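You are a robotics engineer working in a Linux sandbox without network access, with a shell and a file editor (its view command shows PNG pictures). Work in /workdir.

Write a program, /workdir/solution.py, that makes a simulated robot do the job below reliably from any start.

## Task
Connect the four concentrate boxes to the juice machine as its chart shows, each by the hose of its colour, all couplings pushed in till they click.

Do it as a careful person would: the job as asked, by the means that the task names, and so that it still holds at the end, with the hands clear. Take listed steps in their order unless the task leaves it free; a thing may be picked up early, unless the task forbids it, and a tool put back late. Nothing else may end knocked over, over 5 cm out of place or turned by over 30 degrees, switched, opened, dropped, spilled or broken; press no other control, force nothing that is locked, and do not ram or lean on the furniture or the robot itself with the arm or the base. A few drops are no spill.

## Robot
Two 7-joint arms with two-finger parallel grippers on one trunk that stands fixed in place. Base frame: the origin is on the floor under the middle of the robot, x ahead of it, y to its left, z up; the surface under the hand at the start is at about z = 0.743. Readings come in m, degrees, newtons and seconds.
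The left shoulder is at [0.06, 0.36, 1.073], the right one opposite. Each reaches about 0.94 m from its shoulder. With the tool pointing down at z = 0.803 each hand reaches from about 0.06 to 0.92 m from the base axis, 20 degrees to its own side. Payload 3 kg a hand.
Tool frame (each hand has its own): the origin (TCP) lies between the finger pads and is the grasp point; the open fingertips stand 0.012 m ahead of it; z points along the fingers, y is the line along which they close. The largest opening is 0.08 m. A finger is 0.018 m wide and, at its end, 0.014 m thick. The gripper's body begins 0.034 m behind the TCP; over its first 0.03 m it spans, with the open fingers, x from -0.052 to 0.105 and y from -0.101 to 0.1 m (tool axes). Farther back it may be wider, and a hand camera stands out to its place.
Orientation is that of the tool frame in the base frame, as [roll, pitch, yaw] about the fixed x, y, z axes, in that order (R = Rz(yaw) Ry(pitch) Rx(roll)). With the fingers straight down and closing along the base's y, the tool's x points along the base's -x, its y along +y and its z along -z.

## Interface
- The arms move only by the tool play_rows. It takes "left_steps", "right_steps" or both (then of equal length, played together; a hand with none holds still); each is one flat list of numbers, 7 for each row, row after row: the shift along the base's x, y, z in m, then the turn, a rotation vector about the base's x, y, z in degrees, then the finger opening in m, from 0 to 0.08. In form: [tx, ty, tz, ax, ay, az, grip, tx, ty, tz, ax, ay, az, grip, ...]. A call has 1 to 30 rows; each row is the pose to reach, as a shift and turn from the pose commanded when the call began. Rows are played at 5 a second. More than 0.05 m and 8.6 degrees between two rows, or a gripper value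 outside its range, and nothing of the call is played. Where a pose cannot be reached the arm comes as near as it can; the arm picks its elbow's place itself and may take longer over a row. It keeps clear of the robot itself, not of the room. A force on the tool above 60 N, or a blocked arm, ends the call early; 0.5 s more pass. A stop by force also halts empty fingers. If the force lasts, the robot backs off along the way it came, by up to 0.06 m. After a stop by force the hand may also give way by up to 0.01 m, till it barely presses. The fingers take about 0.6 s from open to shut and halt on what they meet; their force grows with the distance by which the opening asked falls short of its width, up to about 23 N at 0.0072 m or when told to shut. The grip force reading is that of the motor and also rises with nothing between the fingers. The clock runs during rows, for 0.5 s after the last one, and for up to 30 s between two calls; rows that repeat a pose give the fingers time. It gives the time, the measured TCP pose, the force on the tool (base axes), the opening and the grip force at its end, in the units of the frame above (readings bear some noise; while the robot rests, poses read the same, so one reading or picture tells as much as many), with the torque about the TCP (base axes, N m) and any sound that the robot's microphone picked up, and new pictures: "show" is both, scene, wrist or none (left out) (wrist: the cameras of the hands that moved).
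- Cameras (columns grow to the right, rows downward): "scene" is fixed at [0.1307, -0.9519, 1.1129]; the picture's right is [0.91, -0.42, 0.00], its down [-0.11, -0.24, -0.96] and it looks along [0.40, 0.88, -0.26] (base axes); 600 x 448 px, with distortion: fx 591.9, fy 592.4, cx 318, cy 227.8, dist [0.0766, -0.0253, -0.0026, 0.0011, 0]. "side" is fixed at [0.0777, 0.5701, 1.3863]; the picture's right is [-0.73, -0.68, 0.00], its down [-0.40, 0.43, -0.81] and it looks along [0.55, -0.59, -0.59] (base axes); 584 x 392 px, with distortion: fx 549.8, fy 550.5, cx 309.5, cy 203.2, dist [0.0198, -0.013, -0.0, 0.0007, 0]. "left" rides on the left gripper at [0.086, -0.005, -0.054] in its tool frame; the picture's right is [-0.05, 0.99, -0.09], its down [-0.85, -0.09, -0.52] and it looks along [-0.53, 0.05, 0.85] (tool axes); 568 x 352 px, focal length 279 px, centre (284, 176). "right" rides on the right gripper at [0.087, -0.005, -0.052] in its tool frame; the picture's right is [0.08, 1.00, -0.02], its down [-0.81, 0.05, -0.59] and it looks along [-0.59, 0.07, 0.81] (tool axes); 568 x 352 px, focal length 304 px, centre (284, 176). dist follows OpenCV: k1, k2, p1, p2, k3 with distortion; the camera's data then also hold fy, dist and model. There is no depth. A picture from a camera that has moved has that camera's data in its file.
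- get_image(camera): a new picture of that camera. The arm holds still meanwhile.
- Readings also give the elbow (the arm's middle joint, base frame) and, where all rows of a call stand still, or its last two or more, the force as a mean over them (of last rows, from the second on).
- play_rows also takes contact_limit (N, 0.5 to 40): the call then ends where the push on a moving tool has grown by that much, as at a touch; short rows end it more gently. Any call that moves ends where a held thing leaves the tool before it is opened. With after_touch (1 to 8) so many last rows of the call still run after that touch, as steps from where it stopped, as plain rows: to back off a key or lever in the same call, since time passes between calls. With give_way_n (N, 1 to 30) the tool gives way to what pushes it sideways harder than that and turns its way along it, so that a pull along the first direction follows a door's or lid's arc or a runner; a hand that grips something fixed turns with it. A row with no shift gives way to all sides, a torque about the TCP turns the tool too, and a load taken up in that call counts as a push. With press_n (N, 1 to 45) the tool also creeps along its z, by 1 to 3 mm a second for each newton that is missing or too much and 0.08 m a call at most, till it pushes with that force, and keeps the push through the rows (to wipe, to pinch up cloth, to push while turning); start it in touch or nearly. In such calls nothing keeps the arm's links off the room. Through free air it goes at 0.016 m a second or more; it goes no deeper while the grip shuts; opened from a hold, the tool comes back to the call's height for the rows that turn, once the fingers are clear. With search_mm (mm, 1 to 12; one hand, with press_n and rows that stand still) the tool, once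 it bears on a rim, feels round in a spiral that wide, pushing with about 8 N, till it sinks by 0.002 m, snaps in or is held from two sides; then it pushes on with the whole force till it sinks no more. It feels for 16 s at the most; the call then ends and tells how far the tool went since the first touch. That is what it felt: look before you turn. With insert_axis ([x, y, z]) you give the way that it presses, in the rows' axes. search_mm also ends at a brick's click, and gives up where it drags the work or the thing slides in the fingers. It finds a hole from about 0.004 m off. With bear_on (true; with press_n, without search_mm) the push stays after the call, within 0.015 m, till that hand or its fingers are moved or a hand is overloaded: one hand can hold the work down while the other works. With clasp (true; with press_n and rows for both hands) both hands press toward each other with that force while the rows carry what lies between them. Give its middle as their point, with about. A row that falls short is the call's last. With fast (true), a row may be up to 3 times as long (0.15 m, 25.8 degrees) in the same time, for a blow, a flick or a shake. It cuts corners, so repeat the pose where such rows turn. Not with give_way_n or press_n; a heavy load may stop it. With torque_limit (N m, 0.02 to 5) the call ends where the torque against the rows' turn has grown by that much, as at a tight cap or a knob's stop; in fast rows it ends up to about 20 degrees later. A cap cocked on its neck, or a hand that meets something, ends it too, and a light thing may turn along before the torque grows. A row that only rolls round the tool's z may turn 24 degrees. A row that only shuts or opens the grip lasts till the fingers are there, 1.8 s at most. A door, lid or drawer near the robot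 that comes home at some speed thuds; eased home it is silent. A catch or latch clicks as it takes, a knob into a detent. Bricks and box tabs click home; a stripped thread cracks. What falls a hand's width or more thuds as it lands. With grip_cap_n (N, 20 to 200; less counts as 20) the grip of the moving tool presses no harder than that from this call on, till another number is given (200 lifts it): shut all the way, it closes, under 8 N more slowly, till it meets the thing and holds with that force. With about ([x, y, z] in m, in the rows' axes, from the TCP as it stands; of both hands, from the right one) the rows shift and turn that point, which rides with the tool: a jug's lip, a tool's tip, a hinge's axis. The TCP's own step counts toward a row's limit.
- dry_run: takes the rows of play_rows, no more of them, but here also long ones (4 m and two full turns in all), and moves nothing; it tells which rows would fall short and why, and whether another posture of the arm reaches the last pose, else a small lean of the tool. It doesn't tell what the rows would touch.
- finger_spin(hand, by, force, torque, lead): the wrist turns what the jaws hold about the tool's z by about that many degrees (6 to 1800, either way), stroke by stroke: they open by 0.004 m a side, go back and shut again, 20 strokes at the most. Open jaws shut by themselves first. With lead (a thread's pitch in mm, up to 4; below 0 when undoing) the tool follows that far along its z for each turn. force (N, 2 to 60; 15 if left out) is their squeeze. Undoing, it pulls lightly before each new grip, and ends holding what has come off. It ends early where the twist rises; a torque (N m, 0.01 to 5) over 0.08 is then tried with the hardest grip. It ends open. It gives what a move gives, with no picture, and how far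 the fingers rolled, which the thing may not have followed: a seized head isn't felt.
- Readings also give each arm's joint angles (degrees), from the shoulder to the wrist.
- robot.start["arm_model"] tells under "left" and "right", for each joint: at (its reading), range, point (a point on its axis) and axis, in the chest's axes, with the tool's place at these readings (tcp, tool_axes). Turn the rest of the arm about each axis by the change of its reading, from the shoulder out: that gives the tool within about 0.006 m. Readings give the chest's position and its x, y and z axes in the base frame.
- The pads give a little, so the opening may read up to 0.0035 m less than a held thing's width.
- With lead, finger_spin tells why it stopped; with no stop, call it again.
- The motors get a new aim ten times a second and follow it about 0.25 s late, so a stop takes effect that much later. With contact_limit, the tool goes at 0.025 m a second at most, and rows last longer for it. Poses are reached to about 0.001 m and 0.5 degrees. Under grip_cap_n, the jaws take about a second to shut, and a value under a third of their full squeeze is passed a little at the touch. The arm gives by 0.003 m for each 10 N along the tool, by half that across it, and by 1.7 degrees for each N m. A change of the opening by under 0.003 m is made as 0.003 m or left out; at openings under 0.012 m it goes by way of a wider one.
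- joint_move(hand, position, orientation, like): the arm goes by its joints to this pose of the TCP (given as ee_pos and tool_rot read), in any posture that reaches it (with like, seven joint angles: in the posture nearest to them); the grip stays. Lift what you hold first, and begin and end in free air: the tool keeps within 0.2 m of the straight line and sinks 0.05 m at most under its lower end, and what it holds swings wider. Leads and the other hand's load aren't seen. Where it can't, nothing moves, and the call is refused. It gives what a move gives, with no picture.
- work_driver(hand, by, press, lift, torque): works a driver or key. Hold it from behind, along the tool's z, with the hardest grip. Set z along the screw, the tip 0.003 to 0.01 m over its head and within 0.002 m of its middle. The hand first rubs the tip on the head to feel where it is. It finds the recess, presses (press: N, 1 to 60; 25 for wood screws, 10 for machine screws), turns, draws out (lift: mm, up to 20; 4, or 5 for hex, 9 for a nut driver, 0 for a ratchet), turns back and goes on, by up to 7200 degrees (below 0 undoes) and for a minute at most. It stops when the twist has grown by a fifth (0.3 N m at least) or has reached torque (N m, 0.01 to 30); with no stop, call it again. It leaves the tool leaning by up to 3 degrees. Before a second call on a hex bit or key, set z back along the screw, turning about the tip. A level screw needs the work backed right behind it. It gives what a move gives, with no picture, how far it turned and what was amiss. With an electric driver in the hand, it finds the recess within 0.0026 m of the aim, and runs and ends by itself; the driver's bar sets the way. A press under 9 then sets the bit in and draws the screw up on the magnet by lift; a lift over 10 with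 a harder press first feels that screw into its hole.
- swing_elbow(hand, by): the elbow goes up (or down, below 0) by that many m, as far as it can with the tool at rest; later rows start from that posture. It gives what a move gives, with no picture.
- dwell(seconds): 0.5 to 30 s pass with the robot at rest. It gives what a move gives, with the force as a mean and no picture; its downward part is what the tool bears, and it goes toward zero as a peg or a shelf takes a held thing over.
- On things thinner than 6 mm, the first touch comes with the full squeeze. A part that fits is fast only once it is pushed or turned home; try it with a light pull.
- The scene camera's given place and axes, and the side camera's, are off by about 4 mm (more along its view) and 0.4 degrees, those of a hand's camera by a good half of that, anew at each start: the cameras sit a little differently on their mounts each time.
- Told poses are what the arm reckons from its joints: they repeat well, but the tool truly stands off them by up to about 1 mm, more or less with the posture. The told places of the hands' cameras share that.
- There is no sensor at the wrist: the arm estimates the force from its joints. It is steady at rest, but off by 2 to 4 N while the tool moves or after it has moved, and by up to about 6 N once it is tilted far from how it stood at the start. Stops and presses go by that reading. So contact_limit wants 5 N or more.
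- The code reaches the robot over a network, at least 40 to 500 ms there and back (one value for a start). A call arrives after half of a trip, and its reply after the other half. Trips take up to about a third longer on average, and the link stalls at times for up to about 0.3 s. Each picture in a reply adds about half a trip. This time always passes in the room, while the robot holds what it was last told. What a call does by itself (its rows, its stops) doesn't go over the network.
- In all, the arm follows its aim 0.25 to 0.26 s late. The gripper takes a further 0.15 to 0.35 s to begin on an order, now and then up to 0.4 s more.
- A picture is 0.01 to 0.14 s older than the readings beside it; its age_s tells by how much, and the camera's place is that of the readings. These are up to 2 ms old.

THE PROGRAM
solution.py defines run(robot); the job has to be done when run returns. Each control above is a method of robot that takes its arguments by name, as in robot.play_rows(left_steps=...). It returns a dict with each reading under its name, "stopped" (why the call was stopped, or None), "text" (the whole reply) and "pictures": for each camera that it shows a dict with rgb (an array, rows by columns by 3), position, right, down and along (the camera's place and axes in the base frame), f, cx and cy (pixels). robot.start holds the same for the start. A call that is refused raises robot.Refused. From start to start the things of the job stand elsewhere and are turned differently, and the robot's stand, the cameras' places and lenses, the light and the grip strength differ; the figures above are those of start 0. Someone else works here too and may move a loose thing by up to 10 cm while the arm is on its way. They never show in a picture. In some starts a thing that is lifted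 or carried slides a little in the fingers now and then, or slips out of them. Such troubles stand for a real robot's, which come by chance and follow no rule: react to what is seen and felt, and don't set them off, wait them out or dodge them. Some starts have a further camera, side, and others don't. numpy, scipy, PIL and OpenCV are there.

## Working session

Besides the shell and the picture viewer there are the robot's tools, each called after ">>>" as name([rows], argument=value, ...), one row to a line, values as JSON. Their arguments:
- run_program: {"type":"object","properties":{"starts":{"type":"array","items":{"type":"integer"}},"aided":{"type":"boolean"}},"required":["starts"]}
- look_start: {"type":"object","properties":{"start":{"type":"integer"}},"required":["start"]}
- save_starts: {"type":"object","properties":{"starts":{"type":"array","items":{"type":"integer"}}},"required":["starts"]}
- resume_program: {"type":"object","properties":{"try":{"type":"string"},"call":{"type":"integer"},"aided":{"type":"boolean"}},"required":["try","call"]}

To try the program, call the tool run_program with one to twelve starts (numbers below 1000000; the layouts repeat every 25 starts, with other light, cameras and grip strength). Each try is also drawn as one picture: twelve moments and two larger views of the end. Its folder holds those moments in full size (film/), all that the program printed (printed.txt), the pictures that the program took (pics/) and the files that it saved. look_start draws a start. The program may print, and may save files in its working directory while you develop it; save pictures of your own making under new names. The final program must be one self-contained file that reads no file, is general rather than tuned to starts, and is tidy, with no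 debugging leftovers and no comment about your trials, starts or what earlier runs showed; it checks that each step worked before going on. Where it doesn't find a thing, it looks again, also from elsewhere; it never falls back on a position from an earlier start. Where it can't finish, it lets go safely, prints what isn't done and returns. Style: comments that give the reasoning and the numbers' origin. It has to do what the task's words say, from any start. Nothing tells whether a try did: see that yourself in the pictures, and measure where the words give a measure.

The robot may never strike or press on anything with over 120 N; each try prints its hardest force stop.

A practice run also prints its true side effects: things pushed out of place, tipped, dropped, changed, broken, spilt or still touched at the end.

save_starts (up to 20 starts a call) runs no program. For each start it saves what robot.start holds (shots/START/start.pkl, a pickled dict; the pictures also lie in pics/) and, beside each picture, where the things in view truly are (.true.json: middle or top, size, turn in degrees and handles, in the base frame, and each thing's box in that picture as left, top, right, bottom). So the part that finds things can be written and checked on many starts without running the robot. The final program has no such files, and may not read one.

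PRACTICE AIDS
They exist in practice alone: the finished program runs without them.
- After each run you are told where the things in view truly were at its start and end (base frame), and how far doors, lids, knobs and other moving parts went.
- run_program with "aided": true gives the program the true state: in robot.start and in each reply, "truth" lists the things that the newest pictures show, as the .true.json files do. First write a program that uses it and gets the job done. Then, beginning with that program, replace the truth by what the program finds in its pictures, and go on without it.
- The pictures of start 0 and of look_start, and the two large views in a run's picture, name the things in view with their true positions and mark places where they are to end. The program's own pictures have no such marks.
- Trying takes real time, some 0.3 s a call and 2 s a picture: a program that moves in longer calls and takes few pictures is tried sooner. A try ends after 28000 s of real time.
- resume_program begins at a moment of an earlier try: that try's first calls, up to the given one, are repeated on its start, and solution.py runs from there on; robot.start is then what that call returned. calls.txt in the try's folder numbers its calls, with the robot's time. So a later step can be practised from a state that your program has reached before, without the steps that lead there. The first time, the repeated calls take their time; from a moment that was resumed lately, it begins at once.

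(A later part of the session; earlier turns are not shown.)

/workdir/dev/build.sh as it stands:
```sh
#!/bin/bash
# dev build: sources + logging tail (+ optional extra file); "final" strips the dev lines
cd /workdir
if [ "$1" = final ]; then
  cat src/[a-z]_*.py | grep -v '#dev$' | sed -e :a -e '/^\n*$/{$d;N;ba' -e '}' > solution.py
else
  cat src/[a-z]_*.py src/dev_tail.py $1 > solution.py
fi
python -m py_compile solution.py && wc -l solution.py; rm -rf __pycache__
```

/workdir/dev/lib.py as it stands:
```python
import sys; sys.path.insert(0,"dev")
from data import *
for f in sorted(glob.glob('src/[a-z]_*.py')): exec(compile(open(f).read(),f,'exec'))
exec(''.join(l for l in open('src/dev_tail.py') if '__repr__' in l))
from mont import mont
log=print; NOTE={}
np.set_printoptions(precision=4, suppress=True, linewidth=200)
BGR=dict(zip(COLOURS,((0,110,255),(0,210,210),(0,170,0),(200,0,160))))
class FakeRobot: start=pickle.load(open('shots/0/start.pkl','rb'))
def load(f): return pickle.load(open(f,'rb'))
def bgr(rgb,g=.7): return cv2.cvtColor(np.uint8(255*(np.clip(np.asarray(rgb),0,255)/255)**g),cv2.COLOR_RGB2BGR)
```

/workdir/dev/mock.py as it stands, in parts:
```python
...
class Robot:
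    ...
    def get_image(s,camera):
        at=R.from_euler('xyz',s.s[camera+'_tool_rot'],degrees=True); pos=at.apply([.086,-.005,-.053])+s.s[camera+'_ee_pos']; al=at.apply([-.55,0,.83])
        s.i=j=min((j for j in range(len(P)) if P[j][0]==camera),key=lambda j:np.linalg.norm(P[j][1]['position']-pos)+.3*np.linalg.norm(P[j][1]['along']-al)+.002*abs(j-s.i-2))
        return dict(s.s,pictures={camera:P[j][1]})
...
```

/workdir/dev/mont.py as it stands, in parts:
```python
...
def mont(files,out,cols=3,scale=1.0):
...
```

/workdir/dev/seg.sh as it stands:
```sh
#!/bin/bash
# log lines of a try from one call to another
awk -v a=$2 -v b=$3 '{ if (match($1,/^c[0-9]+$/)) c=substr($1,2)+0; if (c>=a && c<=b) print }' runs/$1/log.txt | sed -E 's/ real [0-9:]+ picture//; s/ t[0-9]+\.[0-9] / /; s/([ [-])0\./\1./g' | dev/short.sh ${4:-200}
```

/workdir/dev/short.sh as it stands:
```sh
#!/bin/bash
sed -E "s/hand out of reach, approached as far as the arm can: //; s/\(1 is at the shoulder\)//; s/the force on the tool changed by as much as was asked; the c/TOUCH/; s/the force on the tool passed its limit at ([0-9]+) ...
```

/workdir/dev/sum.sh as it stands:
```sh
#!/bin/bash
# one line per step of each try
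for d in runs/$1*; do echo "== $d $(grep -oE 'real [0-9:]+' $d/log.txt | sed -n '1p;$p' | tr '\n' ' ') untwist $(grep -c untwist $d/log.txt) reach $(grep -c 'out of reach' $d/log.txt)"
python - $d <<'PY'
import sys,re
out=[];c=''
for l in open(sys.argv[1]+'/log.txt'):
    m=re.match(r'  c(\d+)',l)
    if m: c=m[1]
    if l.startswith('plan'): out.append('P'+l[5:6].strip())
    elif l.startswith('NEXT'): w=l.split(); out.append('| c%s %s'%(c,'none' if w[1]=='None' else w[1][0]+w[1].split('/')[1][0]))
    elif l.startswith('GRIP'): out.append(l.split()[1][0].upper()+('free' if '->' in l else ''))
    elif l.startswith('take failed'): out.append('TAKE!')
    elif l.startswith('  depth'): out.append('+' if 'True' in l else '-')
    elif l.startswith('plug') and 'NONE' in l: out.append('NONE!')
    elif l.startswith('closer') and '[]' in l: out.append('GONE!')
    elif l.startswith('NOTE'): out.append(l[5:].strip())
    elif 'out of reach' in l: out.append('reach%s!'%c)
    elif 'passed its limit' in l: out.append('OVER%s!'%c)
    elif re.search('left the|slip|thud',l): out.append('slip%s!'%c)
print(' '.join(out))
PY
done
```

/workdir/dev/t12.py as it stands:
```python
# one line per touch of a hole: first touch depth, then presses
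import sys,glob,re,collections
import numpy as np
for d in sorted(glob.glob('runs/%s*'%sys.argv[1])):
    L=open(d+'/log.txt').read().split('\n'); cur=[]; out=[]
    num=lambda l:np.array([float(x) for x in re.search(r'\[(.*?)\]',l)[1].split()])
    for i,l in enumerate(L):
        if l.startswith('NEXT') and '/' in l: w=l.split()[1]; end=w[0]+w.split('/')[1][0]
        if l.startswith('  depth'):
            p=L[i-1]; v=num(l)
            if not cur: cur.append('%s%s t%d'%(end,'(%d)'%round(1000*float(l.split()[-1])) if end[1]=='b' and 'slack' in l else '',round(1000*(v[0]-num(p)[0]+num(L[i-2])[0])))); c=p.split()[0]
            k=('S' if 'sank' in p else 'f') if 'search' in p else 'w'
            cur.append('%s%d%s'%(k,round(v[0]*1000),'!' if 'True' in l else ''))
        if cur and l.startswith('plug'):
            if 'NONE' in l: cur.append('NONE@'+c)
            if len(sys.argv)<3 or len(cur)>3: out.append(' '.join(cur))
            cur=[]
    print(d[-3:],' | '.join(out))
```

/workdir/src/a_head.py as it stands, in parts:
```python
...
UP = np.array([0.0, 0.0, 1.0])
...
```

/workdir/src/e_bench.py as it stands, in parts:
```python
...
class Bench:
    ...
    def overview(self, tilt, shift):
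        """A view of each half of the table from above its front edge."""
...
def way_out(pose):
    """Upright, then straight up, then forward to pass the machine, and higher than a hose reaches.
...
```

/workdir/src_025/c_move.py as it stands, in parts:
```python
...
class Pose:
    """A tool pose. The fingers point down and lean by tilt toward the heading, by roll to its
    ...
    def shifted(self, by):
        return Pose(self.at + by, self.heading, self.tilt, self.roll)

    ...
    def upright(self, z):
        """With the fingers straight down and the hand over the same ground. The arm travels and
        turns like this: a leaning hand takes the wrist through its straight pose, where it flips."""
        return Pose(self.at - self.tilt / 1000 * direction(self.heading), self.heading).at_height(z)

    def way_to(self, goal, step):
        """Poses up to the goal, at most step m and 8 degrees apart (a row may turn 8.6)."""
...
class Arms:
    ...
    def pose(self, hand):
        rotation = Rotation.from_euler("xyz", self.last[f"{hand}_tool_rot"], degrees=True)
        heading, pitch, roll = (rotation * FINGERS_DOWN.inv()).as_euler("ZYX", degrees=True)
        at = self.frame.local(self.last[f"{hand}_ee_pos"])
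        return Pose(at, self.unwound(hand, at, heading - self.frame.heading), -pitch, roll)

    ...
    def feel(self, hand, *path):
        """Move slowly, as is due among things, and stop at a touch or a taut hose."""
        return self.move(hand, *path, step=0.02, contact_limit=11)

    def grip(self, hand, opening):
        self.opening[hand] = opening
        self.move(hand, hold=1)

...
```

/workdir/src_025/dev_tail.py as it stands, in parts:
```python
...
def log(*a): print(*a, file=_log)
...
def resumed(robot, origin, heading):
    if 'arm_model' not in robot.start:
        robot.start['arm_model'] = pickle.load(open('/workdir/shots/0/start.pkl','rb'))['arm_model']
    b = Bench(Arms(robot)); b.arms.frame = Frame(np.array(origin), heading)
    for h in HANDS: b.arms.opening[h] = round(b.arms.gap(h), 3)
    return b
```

```bash
cd /workdir && dev/sum.sh 026 | sed 's/half {[^}]*}/H/g' | cut -c1-1000
```

```text
== runs/026_start401 real 15:16:46 real 15:50:50  untwist 7 reach 0
Po Py Pg Po | c63 ob L - - NONE! | c91 ob L - - + | c114 om Lfree | c128 om R - + | c147 pb Rfree | c161 yb Rfree | c175 pb Rfree TAKE! Pg Pg | c206 pb Rfree | c220 pb Rfree | c235 pb R - + | c257 pm GONE! | c265 pm Rfree | c279 pm R - + | c301 gb R - - + | c324 gm Rfree | c339 gm L - + | c359 ym R - + | c379 none | c385 none | c391 none | c397 none
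== runs/026_start406 real 15:16:47 real 15:27:55  untwist 4 reach 0
Po Pp Po Py Pg Py | c106 gb Lfree | c121 pb R - + | c143 pm Rfree unseen {purple/box} | c156 pb Lfree TAKE!
== runs/026_start413 real 15:18:06 real 15:50:02  untwist 2 reach 0
Pg Pp Po Pp Po Py Po Po Po | c95 ob Lfree | c109 ob L - + | c131 om Rfree | c145 om R - + | c165 yb Rfree | c180 pb Rfree | c195 yb R - + | c216 ym Lfree | c230 ym Lfree | c244 ym R - + | c264 gb R - + | c287 gm Rfree | c301 gm R + | c320 pb Rfree | c334 pb R - + | c356 pm Lfree | c370 pm R - + unseen {purple/machine} | c390 pm GONE!
== runs/026_start415 real 15:16:46 real 15:42:54  untwist 3 reach 0
Po Py Pg Pp | c51 yb Rfree | c65 yb R + | c86 ym Rfree | c100 ym Rfree | c114 ym Rfree | c128 ym R + | c147 ob L + | c168 om Lfree | c182 om Lfree | c196 om R + | c214 pb Rfree hooked | c230 pb Rfree | c244 pb R + | c264 pm R + | c282 gb L + | c304 gm Rfree | c318 gm R +
== runs/026_start416 real 15:17:11 real 16:15:29  untwist 7 reach 0
Po Py Po Py Pg Pp Pg Po Po Pg P | c108 yb R - + | c130 ym Lfree TAKE! Pg P | c151 ym Rfree | c165 ym Lfree TAKE! P | c180 ym Lfree | c194 ym R - - - regrip NONE! P | c223 ym Rfree | c237 ym R - - - NONE! P | c266 ym R - - - regrip NONE! P | c294 pb R - + | c315 pm Lfree | c329 pm R - + | c349 ob L - + | c371 om Rfree | c385 om Rfree | c400 om R - - - regrip + | c426 ym Rfree | c440 ym R - - - NONE! P | c465 ym R - - - NONE! P | c490 ym R - - - NONE! P | c515 ym Rfree | c529 ym R - - - regrip NONE! P | c556 ym Rfree | c570 ym R - - - NONE! P | c595 gm R - + | c615 none P | c621 none P | c628 none P | c634 none
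== runs/026_start502 real 15:17:36 real 15:37:02  untwist 5 reach 0
Po Py Pg Pp | c51 ob L - + | c72 om Lfree | c86 om R - + | c105 pb R + | c126 pm Lfree | c140 pm R - + | c161 yb R + | c182 ym Rfree | c196 ym R - + | c217 gb R + | c238 gm R - +
== runs/026_start503 real 15:17:47 real 15:46:13  untwist 2 reach 0
Pg Py | c32 gb R - - + | c56 gm L - - + | c77 yb Lfree TAKE! | c90 yb Lfree TAKE! | c103 yb Lfree TAKE! | c116 yb Lfree TAKE! | c129 yb Lfree TAKE! | c142 yb Lfree TAKE! | c155 yb Lfree TAKE! | c169 yb Rfree | c184 ob Lfree | c198 ob L - - + | c221 om Lfree | c235 om L - + | c256 pb R - + | c278 pm Lfree | c292 pm R - + | c312 ym Rfree TAKE! | c326 ym Rfree TAKE! | c340 ym Rfree TAKE! | c354 ym Lfree slip367! slip367! | c369 none | c375 none | c381 none | c387 none
== runs/026_start504 real 15:17:25 real 15:39:41  untwist 3 reach 0
Po Py Pp | c49 yb Lfree | c63 yb R - + | c85 ym Rfree | c99 ym R - + | c119 ob L - - + | c142 om Lfree | c156 om L - + | c177 pb Rfree | c191 pb R - + | c213 pm Lfree | c227 pm L - + | c246 gb L - + | c268 gm L - +
== runs/026_start507 real 15:16:59 real 15:41:30  untwist 7 reach 0
Pg Py | c35 pb Rfree | c50 ob Lfree | c64 ob L - + | c86 om Lfree | c100 om L - + | c121 yb R TAKE! Pp | c147 pb R - + | c169 pm Rfree | c183 pm L - + | c202 yb R - + | c224 ym R - - NONE! | c249 ym R TAKE! | c263 ym Lfree | c277 ym R - + | c298 gb R - + | c320 gm L - +
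== runs/026_start509 real 15:17:24 real 16:01:20  untwist 6 reach 0
Pg Pp Po Py | c52 pb R TAKE! | c67 pb R - - - NONE! | c96 pb R - OVER110! - - regrip NONE! H | c126 pb R NONE! slip137! | c145 pb R - - - regrip OVER165! - regrip NONE! | c183 pb R - - - regrip NONE! H | c212 pb R NONE! | c232 pb R - OVER245! - OVER246! - regrip NONE! H | c261 ob L - - OVER275! - NONE! | c289 ob L - + | c310 om Lfree | c324 om L - + | c344 yb R - + | c367 ym Lfree | c381 ym R - + | c400 gb R - + | c423 gm L - + | c444 pm Lfree | c458 pm R - + | c478 pb R - - OVER492! - NONE! | c505 pb R - +
== runs/026_start511 real 15:18:04 real 15:36:22  untwist 4 reach 0
Po Py Pg | c47 ob Lfree | c61 ob L + | c82 om R + | c100 pb R + | c121 pm Lfree | c136 pm R - + | c157 yb R - + | c179 ym R + | c199 gb Rfree | c213 gb L + | c233 gm L +
== runs/026_start514 real 15:18:07 real 16:02:02  untwist 4 reach 0
Po Py Pg Py Po Py Pp | c81 pb Rfree | c95 pb Rfree | c109 gb Rfree | c123 pb Rfree | c138 pb R - - + | c161 pm Rfree | c175 pm R - - + | c197 ob L - - + | c220 om Lfree | c234 om L - - + | c256 gb Lfree | c270 gb R - - OVER285! + | c293 gm Rfree TAKE! | c306 gm Rfree TAKE! | c319 gm Rfree TAKE! | c332 gm Lfree | c347 gm Lfree TAKE! | c360 gm Lfree TAKE! | c373 gm Lfree TAKE! | c386 gm Lfree | c400 yb Rfree | c414 yb R - - NONE! Py | c450 yb R - - NONE! | c476 yb R - - + | c498 ym R - - + | c520 gm L - +
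```

```bash
cd /workdir && dev/seg.sh 026_start406 140 166 170
```

```text
 c140 r [-.1203 -.254 .3099] 0 -0 0 F [-.2,-1.7,-.2] g .0344 J -9 0 59 11 {cl11} 
 c141 l [-.2811 .2739 .4369] 0 -7 -0 F [2.3,2.1,-.8] g .08 J -2 0 85 11 
 c141 r [-.2809 -.2649 .4374] 0 -7 -0 F [1.7,-2.3,.8] g .0797 J -7 -1 85 17 
 c142 p020_left
 c143 p021_right
 filled .00 .00 .00 .00 .00 .00 .00 .26*
couplings green ['0.88 -.156 .336 75','0.85 -.226 -.224 -90','0.57 -.228 -.180 90']
couplings yellow ['0.89 -.202 -.226 -75','0.83 -.218 .338 90','0.50 -.220 -.182 -90']
couplings purple ['0.82 -.028 .164 75','0.56 -.022 -.262 -15','0.48 -.130 -.226 -45']
couplings orange ['0.94 -.106 -.340 -90','0.94 -.116 .226 90','0.53 -.118 -.254 105']
 hold 2.84 + 18.82 at 4 skew -40 of 52
 hold 2.84 + 7.93 at 4 skew -40 of 52
 hold 3.42 + 2.38 at 8 skew -40 of 52
NEXT purple/machine right (-.061 .092 .0154 h29 t30) -> (-.271 .072 .0154 h112 t30)
 c144 r [-.0874 .078 .2494] 29 0 0 F [1.0,-.5,-.4] g .0797 J 5 -3 65 10 
 c144 l [-.3358 .5489 .4553] 0 -0 0 F [3.5,-1.8,-.9] g .08 J -24 -14 82 -16 
 c145 p022_right
closer purple/machine ['0.93 -.028 .166 69']
 hold 3.20 + 24.02 at 6 skew -40 of 52
 hold 3.20 + 4.80 at 6 skew -40 of 52
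 hold 3.48 + 1.58 at 8 skew -40 of 52
GRIP right (-.060 .093 .0154 h29 t30) -> (-.270 .093 .0154 h111 t30)
 c146 r [-.0855 .078 .2505] 29 -0 -0 F [.5,-.4,.5] g .0586 J 5 -3 66 10 
 c146 l [-.3347 .5477 .4559] 0 -0 0 F [2.5,.6,.7] g .08 J -24 -14 82 -16 
 c147 r [-.06 .0926 .0402] 29 30 -0 F [2.2,1.3,.6] g .0586 J -5 -8 3 18 {cl11} 
 c148 r [-.0589 .0927 .0155] 29 30 0 F [1.4,.6,1.8] g .0586 J -6 -8 2 19 {cl7} 
 c149 r [-.0595 .0924 .0151] 29 30 -0 F [1.3,-1.0,.2] g .0056 J -6 -8 1 19 
 c150 r [-.2583 .0644 .1157] 111 -0 0 F [.1,1.5,-.9] g .0056 J 21 -15 38 -53 {cl11} 
 c151 r [-.266 .0868 .0489] 111 27 -0 F [1.6,-2.6,2.1] g .0056 J 40 0 15 -76 {cl11} TOUCH 
 c152 r [-.269 .0899 .0493] 111 26 0 F [-.1,1.0,.2] g .0592 J 39 0 16 -75 
 c153 r [-.2589 .0649 .3099] 111 -0 -0 F [-.1,-1.1,.0] g .0592 J 27 -4 61 -60 {cl11} 
 c154 l [-.2812 .2751 .4364] -0 -7 -0 F [2.9,1.5,-2.0] g .08 J -1 0 85 10 
 c154 r [-.2808 -.2653 .437 ] 0 -7 0 F [-.7,-.2,1.6] g .08 J 11 6 85 9 
 c155 p023_left
 c156 p024_right
 filled .00 .00 .00 .00 .00 .00 .00 .00*
NOTE unseen {purple/box}
couplings green ['0.89 -.156 .336 75','0.87 -.224 -.224 -90','0.60 -.228 -.182 90']
couplings yellow ['0.92 -.202 -.226 -75','0.82 -.218 .338 90','0.62 -.118 .226 90']
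couplings purple ['0.86 -.268 .096 120','0.51 -.214 .020 -45','0.49 -.254 .058 -60']
couplings orange ['0.94 -.106 -.340 -90','0.75 -.116 .228 90','0.50 -.116 .016 90']
 hold 3.73 + 2.59 at 24 skew 20 of 56
NEXT purple/box left (-.059 -.128 .0154 h-8 t30) -> (-.269 -.208 .0154 h-73 t30)
 c157 l [-.0888 -.1231 .2508] -8 0 0 F [2.3,.7,-.2] g .08 J 12 -9 71 35 
 c157 r [-.3169 -.5519 .4559] 0 -0 -0 F [2.2,.8,.3] g .08 J -13 -7 81 -21 
 c158 p025_left
GRIP left (-.059 -.128 .0154 h-8 t30) -> (-.269 -.208 .0154 h-73 t30)
 c159 l [-.089 -.1232 .2498] -9 -0 -0 F [3.2,1.5,.6] g .0459 J 12 -8 71 34 
 c159 r [-.316 -.552 .456] 0 0 0 F [2.2,-.6,.6] g .08 J -13 -7 81 -21 
 c160 l [-.0599 -.1284 .0406] -8 30 -0 F [2.0,.8,1.1] g .0459 J -10 -28 15 59 {cl11} 
 c161 l [-.0587 -.1275 .0151] -9 30 0 F [.6,.4,1.4] g .0459 J -11 -27 15 59 {cl7} 
 c162 l [-.0589 -.1275 .0147] -9 30 0 F [1.4,.1,1.4] g .0 J -11 -27 15 59 
take failed
 c163 l [-.059 -.1276 .0147] -9 30 0 F [1.8,-.6,1.1] g .0465 J -11 -27 15 59 
 c164 l [-.1197 -.1234 .3102] -9 0 0 F [2.3,.3,-.9] g .0465 J 12 -7 74 35 {cl11} 
 c165 l [-.2626 .2749 .4743] -0 17 0 F [2.7,-1.0,.2] g .0797 J -1 -5 64 14 
 c165 r [-.2624 -.2651 .4742] -0 17 -0 F [2.4,-1.2,.0] g .08 J 12 5 64 9 
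 c166 p026_left
```

```bash
cd /workdir && dev/seg.sh 026_start406 123 139 170; cat dev/pv.py; python dev/pv.py 026_start406 2>/dev/null | head -3; python - <<'EOF'
import sys; sys.path.insert(0,'dev')
from lib import *
mont([bgr(load(f'runs/026_start406/{p}.pkl')['pic']['rgb'][::-1,::-1],.9) for p in ('p020_left','p021_right','p023_left','p024_right')],'view/a.png',2,1)
for p in ('p019_right','p021_right','p022_right','p024_right'):
    print([ (t['name'],t['centre']) for t in load(f'runs/026_start406/{p}.pkl')['truth'] if 'grape' in t['name'] or 'purple c' in t['name']])
EOF
```

```text
 c123 p018_right
closer purple/box ['0.89 -.146 -.417 -99']
 c124 r [-.1739 -.2484 .2494] -1 -0 -0 F [-1.1,-.8,1.1] g .0794 J 2 0 49 15 
 c124 l [-.3362 .5486 .4552] -0 0 0 F [1.5,.4,1.6] g .08 J -25 -14 82 -16 
 c125 p019_right
socket .96 [((-.0005),(-.001))]
GRIP right (-.143 -.399 .0155 h-99 t30)
 c126 r [-.1387 -.3703 .2508] -99 -0 0 F [-.6,-.5,.6] g .0335 J -2 0 49 98 
 c126 l [-.3354 .5473 .4557] 0 -0 -0 F [1.2,.9,1.8] g .08 J -25 -14 83 -15 
 c127 r [-.1432 -.3999 .0405] -99 30 0 F [1.7,-2.5,.1] g .0335 J -38 -12 32 118 {cl11} 
 c128 r [-.1431 -.398 .015 ] -99 30 0 F [1.4,-2.5,.3] g .0335 J -44 6 29 107 {cl7} 
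 c129 r [-.1432 -.398 .0151] -99 30 0 F [1.7,-2.7,.4] g .0174 J -44 6 29 107 
 c130 r [-.1132 -.2512 .1001] -1 -0 -0 F [-.6,-.9,-.4] g .0174 J -14 10 33 5 {cl11} 
 c131 r [-.069 -.2506 .0715] -1 30 -0 F [1.0,.4,1.0] g .0174 J -13 12 -12 7 {cl11} 
 c132 r [-.0681 -.2517 .0575] -1 30 0 F [1.7,-.2,1.1] g .0174 J -11 11 -14 7 {cl11} 
 c133 r [-.0516 -.2519 .0565] -1 30 0 F [1.6,-1.1,.0] g .0174 J -11 11 -12 7 {cl7} TOUCH 
 c134 r [-.0404 -.2497 .0577] -1 28 0 F [1.5,.3,-1.4] g .0174 J -11 10 -8 6 {pr18,se6} SANK; the comm ['went: [.0114,.0019,.0006]']
 depth [.0126 .0017 .0012] False slack .0021
 c135 r [-.0261 -.2544 .0558] 0 29 3 F [-26.4,-3.7,-.8] g .0174 J -4 5 -9 6 MISS .015 {pr30,gw2} ['heard: snap']
 depth [ .027 -.0027 -.0007] True slack .0021
plug purple/box CLICK
 c136 r [-.0261 -.2544 .0558] 0 29 3 F [-6.5,.3,-5.3] g .0174 J -3 5 -9 6 MISS .007 
 c137 r [-.026 -.2544 .0559] 0 29 3 F [1.9,.2,1.4] g .0344 J -3 5 -9 6 
 c138 r [-.062 -.2537 .0906] 0 30 3 F [2.5,.6,1.4] g .0344 J -5 6 -11 6 MISS .006 {cl11} 
 c139 r [-.062 -.2536 .0907] 0 30 3 F [2.5,.6,1.4] g .0344 J -5 6 -11 6 
# python dev/pv.py RUNDIR cols scale n1 n2 ... : montage of the program's pictures, turned upright
from lib import *
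ims=[]
for n in sys.argv[4:]:
    d=sys.argv[1]
    if ':' in n: d,n=n.split(':'); d=sys.argv[1].split('_')[0]+'_start'+d
    f=glob.glob('runs/%s/p%03d_*.pkl'%(d,int(n)))[0]; im=np.ascontiguousarray(bgr(load(f)['pic']['rgb'],.85)[::-1,::-1])
    cv2.putText(im,f[5:-4],(3,14),0,.5,(0,255,255),1); ims.append(im)
mont(ims,'view/a.png',int(sys.argv[2]),float(sys.argv[3]))
[('purple coupling', [0.69, 0.142, 0.753]), ('purple coupling', [0.575, -0.418, 0.753]), ('grape concentrate box', [0.797, -0.256, 0.839])]
[('purple coupling', [0.699, 0.165, 0.753]), ('purple coupling', [0.713, -0.257, 0.794])]
[('purple coupling', [0.699, 0.165, 0.753]), ('purple coupling', [0.713, -0.257, 0.794]), ('grape concentrate box', [0.805, -0.258, 0.839])]
[('purple coupling', [0.458, 0.104, 0.754]), ('purple coupling', [0.749, -0.255, 0.919])]
```

View /workdir/view/a.png

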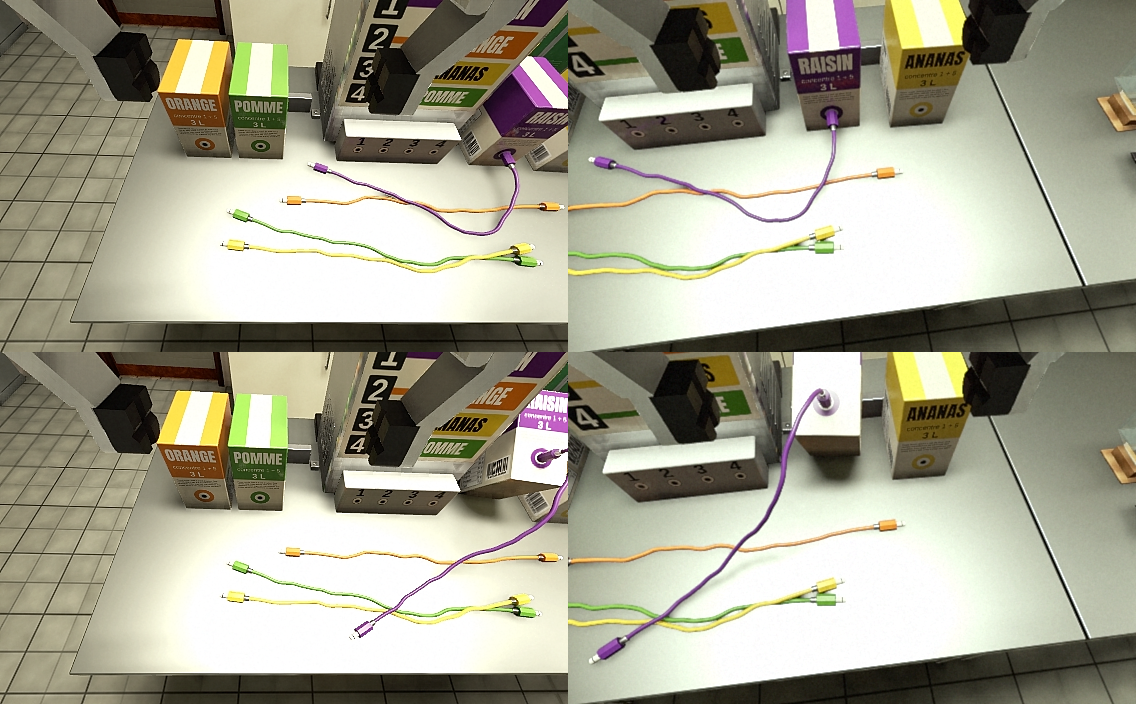

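```bash
cd /workdir && ls runs/026_start406/film; sed -n 144,157p runs/026_start406/calls.txt | cut -c1-200; grep -n "^machine\|^table\|^ports" runs/026_start406/log.txt; grep -E "^  c(149|15[0-4]) " runs/026_start406/log.txt | cut -c1-260
```

```text
00_0s.png
01_44s.png
02_67s.png
03_100s.png
04_137s.png
05_176s.png
06_213s.png
07_275s.png
08_342s.png
09_437s.png
10_524s.png
11_625s.png
144 524.1 s play_rows
145 524.4 s get_image
146 526.8 s play_rows
147 536.5 s play_rows
148 539.1 s play_rows
149 540.8 s play_rows
150 552.8 s play_rows
151 556.9 s play_rows
152 558.6 s play_rows
153 570.1 s play_rows
154 573.7 s play_rows
155 574.0 s get_image
156 574.5 s get_image
157 582.7 s play_rows
7:machine Frame(origin=array([ 0.726 , -0.0036,  0.7465]), heading=np.float64(-1.0))
12:ports {'orange': np.int64(1), 'yellow': np.int64(2), 'green': np.int64(3), 'purple': np.int64(0)}
147:table True -0.0020999999999999804 0.7444
  c149 t540.8 r [-0.0595  0.0924  0.0151] 29 30 -0 F [1.3, -1.0, 0.2] g 0.0056 J -6 -8 1 19    
  c150 t552.8 r [-0.2583  0.0644  0.1157] 111 -0 0 F [0.1, 1.5, -0.9] g 0.0056 J 21 -15 38 -53  {'contact_limit': 11}  
  c151 t556.9 r [-0.266   0.0868  0.0489] 111 27 -0 F [1.6, -2.6, 2.1] g 0.0056 J 40 0 15 -76  {'contact_limit': 11} the force on the tool changed by as much as was asked; the c 
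  c152 t558.6 r [-0.269   0.0899  0.0493] 111 26 0 F [-0.1, 1.0, 0.2] g 0.0592 J 39 0 16 -75    
  c153 t570.1 r [-0.2589  0.0649  0.3099] 111 -0 -0 F [-0.1, -1.1, 0.0] g 0.0592 J 27 -4 61 -60  {'contact_limit': 11}  
  c154 t573.7 l [-0.2812  0.2751  0.4364] -0 -7 -0 F [2.9, 1.5, -2.0] g 0.08 J -1 0 85 10    
  c154 t573.7 r [-0.2808 -0.2653  0.437 ] 0 -7 0 F [-0.7, -0.2, 1.6] g 0.08 J 11 6 85 9    
```

```bash
cd /workdir && cat > dev/x.py <<'EOF'
def snap(b,n):
    r=b.arms.robot.get_image(camera='scene'); cv2.imwrite(f's{n}.png',np.asarray(r['pictures']['scene']['rgb'])[...,::-1])
    log(n,[(t['name'][:8],t['centre']) for t in r['truth'] if 'grape' in t['name'] or 'purple c' in t['name']], r['right_elbow'])
def run(robot):
    b=resumed(robot,[0.726,-0.0036,0.7444],-1); a=b.arms; a.opening['right']=0
    snap(b,0); pose=Pose(np.array([-.27,.093,.0154]),111,30)
    a.feel('right',a.pose('right').upright(.1154),pose.upright(.1154)); snap(b,1)
    a.feel('right',pose.shifted(.025*UP)); snap(b,2)
    a.grip('right',.059); snap(b,3)
    for n,p in enumerate(way_out(a.pose('right'))): a.feel('right',p); snap(b,4+n)
    b.overview(-7,np.zeros(3)); snap(b,7)
EOF
dev/build.sh dev/x.py
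```

```text
1487 solution.py
```

>>> resume_program(try="026_start406", call=149, aided=true)

```text
start 406: the program crashed; ended at 541 s after 1 calls; force stops 0; side effects: ju grape hose is still touched; picture: runs/027_start406/film.png
truly, at the start (base frame, m): orange hose middle [0.613, -0.057, 0.749]; orange coupling middle [0.613, 0.229, 0.753], turned 172.0 degrees; orange coupling middle [0.613, -0.343, 0.753], turned 141.0 degrees; green hose middle [0.483, -0.097, 0.751]; green coupling middle [0.424, 0.175, 0.753], turned -13.0 degrees; green coupling middle [0.481, -0.382, 0.753], turned 158.0 degrees; purple hose middle [0.623, -0.136, 0.751]; purple coupling middle [0.69, 0.142, 0.753], turned 157.0 degrees; purple coupling middle [0.575, -0.418, 0.753], turned 2.0 degrees; yellow hose middle [0.494, 0.002, 0.75]; yellow coupling middle [0.51, 0.285, 0.753], turned -2.0 degrees; yellow coupling middle [0.518, -0.274, 0.754], turned -74.0 degrees; apple concentrate box middle [0.746, 0.27, 0.839], turned -64.0 degrees; grape concentrate box middle [0.746, -0.248, 0.839], turned -99.0 degrees; orange concentrate box middle [0.753, 0.471, 0.839], turned -29.0 degrees; pineapple concentrate box middle [0.783, -0.461, 0.839], turned -122.0 degrees
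truly, at the end (base frame, m): orange hose middle [0.609, -0.057, 0.749]; orange coupling middle [0.613, 0.23, 0.753], turned 178.0 degrees; green hose middle [0.517, 0.058, 0.749]; green coupling middle [0.577, 0.337, 0.753], turned 160.0 degrees; purple hose middle [0.61, -0.084, 0.759]; purple coupling middle [0.73, 0.14, 0.753], turned 132.0 degrees; purple coupling middle [0.713, -0.257, 0.794], turned -91.0 degrees; yellow hose middle [0.498, 0.055, 0.75]; yellow coupling middle [0.516, 0.341, 0.753], turned 173.0 degrees; apple concentrate box middle [0.804, 0.301, 0.839], turned -90.0 degrees; orange concentrate box middle [0.804, 0.422, 0.839], turned -90.0 degrees; grape concentrate box middle [0.805, -0.258, 0.839], turned -90.0 degrees
Traceback (most recent call last):
  File "solution.py", line 1482, in run
    snap(b,0); pose=Pose(np.array([-.27,.093,.0154]),111,30)
    ~~~~^^^^^
  File "solution.py", line 1479, in snap
    log(n,[(t['name'][:8],t['centre']) for t in r['truth'] if 'grape' in t['name'] or 'purple c' in t['name']], r['right_elbow'])
                                                                                                                ~^^^^^^^^^^^^^^^
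KeyError: 'right_elbow'
```

```bash
cd /workdir && sed -i "s/r\['right_elbow'\]/b.arms.last['right_elbow']/" dev/x.py && dev/build.sh dev/x.py
```

```text
1487 solution.py
```

>>> resume_program(try="026_start406", call=149, aided=true)

```text
start 406: the program ran to its end; ended at 581 s after 17 calls; force stops 0; side effects: none; picture: runs/028_start406/film.png
truly, at the start (base frame, m): orange hose middle [0.613, -0.057, 0.749]; orange coupling middle [0.613, 0.229, 0.753], turned 172.0 degrees; orange coupling middle [0.613, -0.343, 0.753], turned 141.0 degrees; green hose middle [0.483, -0.097, 0.751]; green coupling middle [0.424, 0.175, 0.753], turned -13.0 degrees; green coupling middle [0.481, -0.382, 0.753], turned 158.0 degrees; purple hose middle [0.623, -0.136, 0.751]; purple coupling middle [0.69, 0.142, 0.753], turned 157.0 degrees; purple coupling middle [0.575, -0.418, 0.753], turned 2.0 degrees; yellow hose middle [0.494, 0.002, 0.75]; yellow coupling middle [0.51, 0.285, 0.753], turned -2.0 degrees; yellow coupling middle [0.518, -0.274, 0.754], turned -74.0 degrees; apple concentrate box middle [0.746, 0.27, 0.839], turned -64.0 degrees; grape concentrate box middle [0.746, -0.248, 0.839], turned -99.0 degrees; orange concentrate box middle [0.753, 0.471, 0.839], turned -29.0 degrees; pineapple concentrate box middle [0.783, -0.461, 0.839], turned -122.0 degrees
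truly, at the end (base frame, m): orange hose middle [0.609, -0.057, 0.749]; orange coupling middle [0.613, 0.23, 0.753], turned 178.0 degrees; orange coupling middle [0.613, -0.343, 0.753], turned 179.0 degrees; green hose middle [0.517, 0.058, 0.749]; green coupling middle [0.577, 0.337, 0.753], turned 160.0 degrees; green coupling middle [0.494, -0.226, 0.753], turned 172.0 degrees; purple hose middle [0.531, -0.091, 0.759]; purple coupling middle [0.432, 0.17, 0.753], turned -157.0 degrees; purple coupling middle [0.713, -0.257, 0.794], turned -93.0 degrees; yellow hose middle [0.498, 0.055, 0.75]; yellow coupling middle [0.516, 0.341, 0.753], turned 173.0 degrees; yellow coupling middle [0.518, -0.228, 0.754], turned -79.0 degrees
```

```bash
cd /workdir && dev/build.sh; d=$(ls -d runs/* | tail -1); cat $d/log.txt | dev/short.sh 190; python - $d <<'EOF'
import sys; sys.path.insert(0,'dev')
from lib import *
mont([cv2.imread(f'{sys.argv[1]}/s{n}.png')[60:420,150:] for n in (0,1,2,3,5,7)],'view/a.png',3,1)
EOF
```

```text
1476 solution.py
0 [('purple c',[0.73,0.14,0.753]),('purple c',[0.713,-0.257,0.794]),('grape co',[0.805,-0.258,0.839])] [0.2959,-0.1619,1.181]
 c1 t553.2 r [-0.2588 0.0643 0.1153] 111 -0 0 F [0.6,-0.9,0.8] g 0.0056 J 21 -15 38 -53 {cl11} 
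1 [('purple c',[0.447,0.115,0.798]),('purple c',[0.713,-0.257,0.794])] [0.2378,-0.245,1.321]
 c2 t557.8 r [-0.2704 0.0939 0.0407] 111 30 -0 F [0.2,0.2,0.6] g 0.0056 J 42 0 13 -78 {cl11} 
2 [('purple c',[0.428,0.166,0.758]),('purple c',[0.713,-0.257,0.794])] [0.331,-0.298,1.2442]
 c3 t559.9 r [-0.2704 0.0939 0.0409] 111 30 -0 F [0.2,0.2,0.7] g 0.0592 J 42 0 13 -78 
3 [('purple c',[0.432,0.17,0.753]),('purple c',[0.713,-0.257,0.794])] [0.3311,-0.2981,1.245]
 c4 t564.3 r [-0.259 0.0664 0.1101] 111 -0 0 F [0.7,-0.6,0.2] g 0.0592 J 19 -14 37 -54 {cl11} 
4 [('purple c',[0.432,0.17,0.753]),('purple c',[0.713,-0.257,0.794])] [0.238,-0.2399,1.319]
 c5 t571.2 r [-0.2599 0.0652 0.2503] 111 -0 0 F [0.1,-1.4,-1.3] g 0.0592 J 24 -6 53 -59 {cl11} 
5 [('purple c',[0.432,0.17,0.753]),('purple c',[0.713,-0.257,0.794])] [0.179,-0.2731,1.365]
 c6 t574.9 r [-0.2594 0.0656 0.3098] 111 -0 0 F [0.6,-1.5,-0.2] g 0.0592 J 25 -4 61 -61 {cl11} 
6 [('purple c',[0.432,0.17,0.753]),('purple c',[0.713,-0.257,0.794])] [0.1602,-0.281,1.3739]
 c7 t579.1 l [-0.2812 0.2751 0.4365] -0 -7 -0 F [2.5,-1.8,0.1] g 0.08 J -2 0 84 11 
 c7 t579.1 r [-0.2815 -0.265 0.4377] -0 -7 0 F [0.4,-0.7,1.5] g 0.08 J 9 5 85 10 
 c8 real 16:37:03 picture p001_left
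 c9 real 16:37:04 picture p002_right
7 [('purple c',[0.432,0.17,0.753]),('purple c',[0.713,-0.257,0.794])] [-0.0089,-0.347,1.3919]
```

View /workdir/view/a.png

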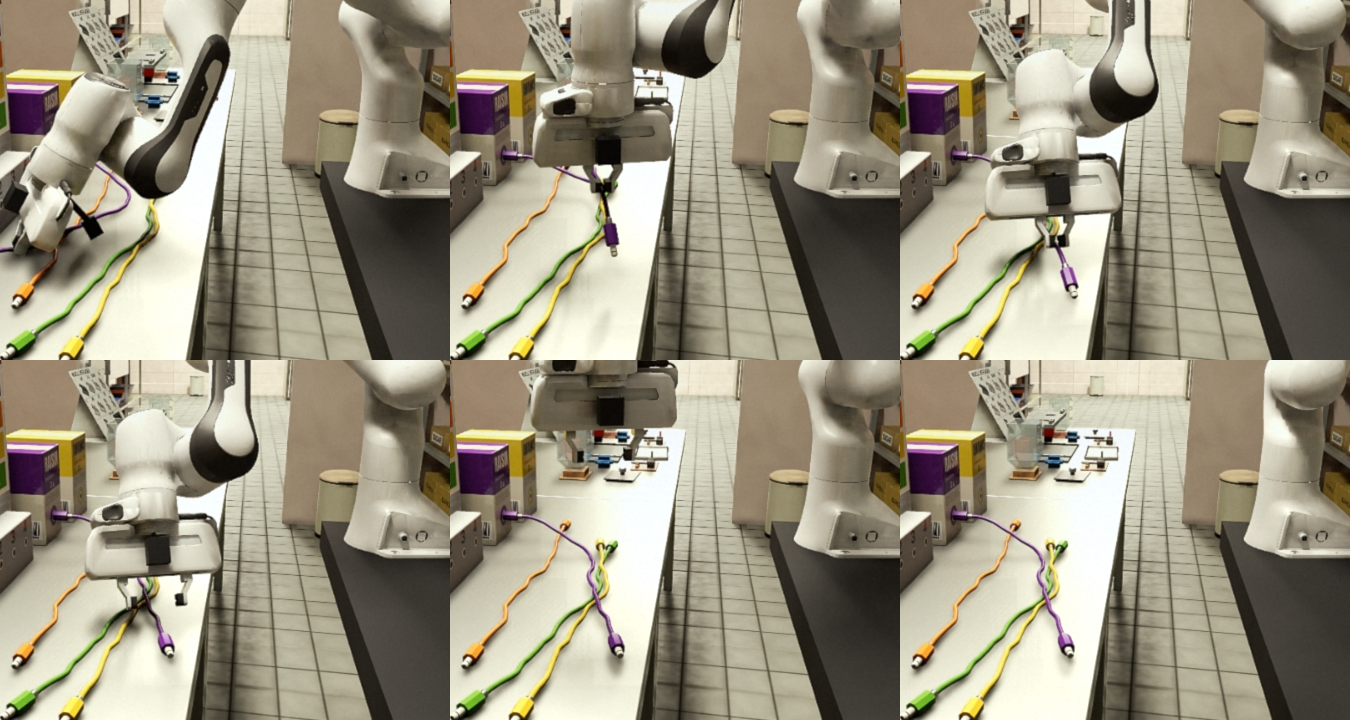

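```bash
cd /workdir && cat > dev/x.py <<'EOF'
def snap(b,n):
    r=b.arms.robot.get_image(camera='scene'); cv2.imwrite(f's{n}.png',np.asarray(r['pictures']['scene']['rgb'])[...,::-1])
def run(robot):
    b=resumed(robot,[0.726,-0.0036,0.7444],-1); snap(b,0); log(robot.start['text'])
EOF
dev/build.sh dev/x.py
```

```text
1480 solution.py
```

>>> resume_program(try="026_start406", call=151, aided=true)

```text
start 406: the program ran to its end; ended at 558 s after 1 calls; force stops 0; side effects: ju grape box tipped; ju grape box was pushed out of place; ju grape hose is still touched; picture: runs/029_start406/film.png
truly, at the start (base frame, m): orange hose middle [0.613, -0.057, 0.749]; orange coupling middle [0.613, 0.229, 0.753], turned 172.0 degrees; orange coupling middle [0.613, -0.343, 0.753], turned 141.0 degrees; green hose middle [0.483, -0.097, 0.751]; green coupling middle [0.424, 0.175, 0.753], turned -13.0 degrees; green coupling middle [0.481, -0.382, 0.753], turned 158.0 degrees; purple hose middle [0.623, -0.136, 0.751]; purple coupling middle [0.69, 0.142, 0.753], turned 157.0 degrees; purple coupling middle [0.575, -0.418, 0.753], turned 2.0 degrees; yellow hose middle [0.494, 0.002, 0.75]; yellow coupling middle [0.51, 0.285, 0.753], turned -2.0 degrees; yellow coupling middle [0.518, -0.274, 0.754], turned -74.0 degrees; apple concentrate box middle [0.746, 0.27, 0.839], turned -64.0 degrees; grape concentrate box middle [0.746, -0.248, 0.839], turned -99.0 degrees; orange concentrate box middle [0.753, 0.471, 0.839], turned -29.0 degrees; pineapple concentrate box middle [0.783, -0.461, 0.839], turned -122.0 degrees
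truly, at the end (base frame, m): orange hose middle [0.609, -0.057, 0.749]; orange coupling middle [0.613, 0.231, 0.753], turned 177.0 degrees; orange coupling middle [0.613, -0.343, 0.753], turned 179.0 degrees; green hose middle [0.517, 0.058, 0.749]; green coupling middle [0.577, 0.337, 0.753], turned 160.0 degrees; green coupling middle [0.494, -0.226, 0.753], turned 171.0 degrees; purple hose middle [0.581, -0.066, 0.86]; purple coupling middle [0.435, 0.158, 0.76], turned -10.0 degrees; purple coupling middle [0.748, -0.255, 0.919], turned -12.0 degrees; yellow hose middle [0.498, 0.055, 0.75]; yellow coupling middle [0.516, 0.341, 0.753], turned 173.0 degrees; yellow coupling middle [0.518, -0.228, 0.754], turned -79.0 degrees; apple concentrate box middle [0.804, 0.301, 0.839], turned -90.0 degrees
```

```bash
cd /workdir && dev/build.sh; d=$(ls -d runs/* | tail -1); grep -v "^left\|^truth\|^chest" $d/log.txt | cut -c1-300; cp $d/s0.png view/a.png
```

```text
1476 solution.py
clock: 556.9
right_ee_pos: [0.4614, 0.0875, 0.7932]
right_tool_rot: [-179.9, 27.1, -69.9]
right_force: [1.6, -2.6, 2.1]
right_torque: [-0.03, -0.22, -0.03]
right_finger_gap: 0.0056
right_grasp_force: 25.9
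right_joint angles: [3.2, 43.6, 40.3, 121.9, -0.5, 15.5, -76.5]
right_elbow: [0.32, -0.292, 1.259]
right joints allow a turn about the tool's z of: [230.0, -170.0]
stopped in row 5 (right hand): the force on the tool changed by as much as was asked; the commanded pose now lies on the row's line, as far along as the tool got
```

View /workdir/view/a.png

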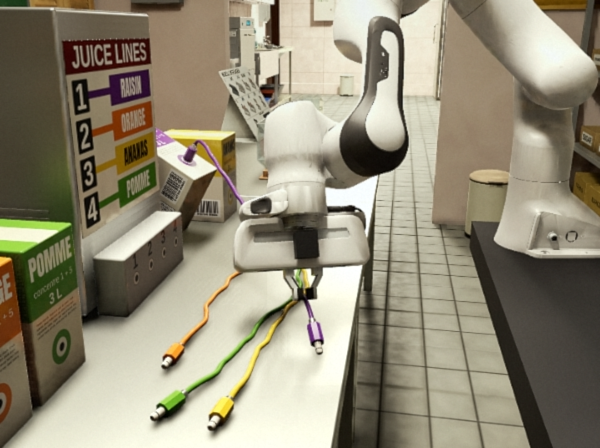

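```bash
cd /workdir && cat > dev/x.py <<'EOF'
def snap(b,n):
    r=b.arms.robot.get_image(camera='scene'); cv2.imwrite(f's{n}.png',np.asarray(r['pictures']['scene']['rgb'])[...,::-1])
    log(n,[(t['name'][:8],t['centre']) for t in r['truth'] if 'grape' in t['name'] or 'purple' in t['name']])
def run(robot):
    b=resumed(robot,[0.726,-0.0036,0.7444],-1); a=b.arms; a.opening['right']=0
    snap(b,0); pose=Pose(np.array([-.27,.093,.0404]),111,30)
    for n,p in enumerate(a.pose('right').way_to(pose,.02)): a.feel('right',p); snap(b,1+n)
EOF
dev/build.sh dev/x.py
```

```text
1483 solution.py
```

>>> resume_program(try="026_start406", call=150, aided=true)

```text
start 406: the program ran to its end; ended at 563 s after 11 calls; force stops 0; side effects: ju grape box tipped; ju grape box was pushed out of place; ju grape hose is still touched; picture: runs/030_start406/film.png
truly, at the start (base frame, m): orange hose middle [0.613, -0.057, 0.749]; orange coupling middle [0.613, 0.229, 0.753], turned 172.0 degrees; orange coupling middle [0.613, -0.343, 0.753], turned 141.0 degrees; green hose middle [0.483, -0.097, 0.751]; green coupling middle [0.424, 0.175, 0.753], turned -13.0 degrees; green coupling middle [0.481, -0.382, 0.753], turned 158.0 degrees; purple hose middle [0.623, -0.136, 0.751]; purple coupling middle [0.69, 0.142, 0.753], turned 157.0 degrees; purple coupling middle [0.575, -0.418, 0.753], turned 2.0 degrees; yellow hose middle [0.494, 0.002, 0.75]; yellow coupling middle [0.51, 0.285, 0.753], turned -2.0 degrees; yellow coupling middle [0.518, -0.274, 0.754], turned -74.0 degrees; apple concentrate box middle [0.746, 0.27, 0.839], turned -64.0 degrees; grape concentrate box middle [0.746, -0.248, 0.839], turned -99.0 degrees; orange concentrate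 box middle [0.753, 0.471, 0.839], turned -29.0 degrees; pineapple concentrate box middle [0.783, -0.461, 0.839], turned -122.0 degrees
truly, at the end (base frame, m): orange hose middle [0.609, -0.057, 0.749]; orange coupling middle [0.613, 0.231, 0.753], turned 177.0 degrees; orange coupling middle [0.613, -0.343, 0.753], turned 179.0 degrees; green hose middle [0.517, 0.058, 0.749]; green coupling middle [0.577, 0.337, 0.753], turned 160.0 degrees; green coupling middle [0.494, -0.226, 0.753], turned 171.0 degrees; purple hose middle [0.579, -0.06, 0.854]; purple coupling middle [0.431, 0.166, 0.758], turned -2.0 degrees; purple coupling middle [0.746, -0.251, 0.919], turned -16.0 degrees; yellow hose middle [0.498, 0.055, 0.75]; yellow coupling middle [0.516, 0.341, 0.753], turned 173.0 degrees; yellow coupling middle [0.518, -0.228, 0.754], turned -79.0 degrees; apple concentrate box middle [0.804, 0.301, 0.839], turned -90.0 degrees
```

```bash
cd /workdir && dev/build.sh; d=$(ls -d runs/* | tail -1); cat $d/log.txt | dev/short.sh 190; python dev/t12.py 026 x | cut -c1-700
```

```text
1476 solution.py
0 [('purple h',[0.576,-0.102,0.915]),('purple c',[0.447,0.115,0.8]),('purple c',[0.755,-0.263,0.919])]
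 c1 t554.7 r [-0.2601 0.0706 0.1005] 111 6 0 F [0.9,-0.8,0.5] g 0.0056 J 24 -11 32 -58 {cl11} 
1 [('purple h',[0.579,-0.094,0.901]),('purple c',[0.442,0.126,0.789]),('purple c',[0.755,-0.263,0.919])]
 c2 t556.7 r [-0.2638 0.076 0.086 ] 111 12 -0 F [0.8,-1.9,-0.3] g 0.0056 J 28 -7 26 -62 {cl11} 
2 [('purple h',[0.582,-0.085,0.887]),('purple c',[0.438,0.135,0.78]),('purple c',[0.755,-0.263,0.919])]
 c3 t558.6 r [-0.2643 0.0802 0.0704] 111 18 -0 F [0.8,-1.6,0.8] g 0.0056 J 32 -3 21 -68 {cl11} 
3 [('purple h',[0.584,-0.077,0.874]),('purple c',[0.436,0.144,0.77]),('purple c',[0.755,-0.263,0.919])]
 c4 t560.7 r [-0.266 0.0866 0.0564] 111 24 0 F [3.1,-5.0,2.4] g 0.0056 J 37 -1 17 -73 {cl11} 
4 [('purple h',[0.583,-0.069,0.863]),('purple c',[0.435,0.154,0.762]),('purple c',[0.752,-0.26,0.919])]
 c5 t562.7 r [-0.2698 0.0921 0.0405] 111 30 -0 F [5.3,-4.6,4.1] g 0.0056 J 42 0 13 -78 {cl11} 
5 [('purple h',[0.579,-0.06,0.854]),('purple c',[0.431,0.166,0.758]),('purple c',[0.746,-0.251,0.919])]
401 ob(0) t0 f2 f2 NONE@c76 | ob(0) t4 S13 w18 w25! | gb(0) t7 f10 w21 w31!
406 
413 
415 
416 ym t-2 f3 S32 w36 NONE@c205 | ym t0 f9 w34 w36 NONE@c248 | ym t-2 S28 w32 w36 NONE@c277 | om t5 S10 w19 w37 w12! | ym t-1 f8 w34 w36 NONE@c450 | ym t-1 f1 f14 w35 NONE@c475 | ym t-3 f5 w31 w36 NONE@c500 | ym t0 f4 S32 w36 NONE@c539 | ym t-1 f6 w33 w36 NONE@c580
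502 
503 gb(1) t3 S12 w18 w21! | gm t-1 S8 w12 w17! | ob(5) t3 f7 f11 w22!
504 ob(0) t-3 f4 w12 w17!
507 ym t2 f5 f5 NONE@c235
509 pb(3) t-2 f6 w36 w38 NONE@c80 | pb(2) t-3 S7 w27 w34 NONE@c109 | pb(0) t-4 S21 w27 w29 w23 NONE@c157 | pb(0) t-1 S30 w31 w33 NONE@c195 | pb(0) t3 S15 w25 w28 NONE@c244 | ob(7) t0 f5 f15 w35 NONE@c273 | pb(0) t1 f4 f7 w24 NONE@c490
511 
514 pb(4) t3 S15 w18 w22! | pm t3 S9 w13 w15! | ob(8) t11 S21 w25 w27! | om t1 S9 w13 w15! | gb(0) t3 S11 w15 w19! | yb(0) t3 f6 f7 NONE@c427 | yb(0) t-2 f-1 f-1 NONE@c462 | yb(0) t-2 S7 w13 w16! | ym t3 S9 w13 w15!
```

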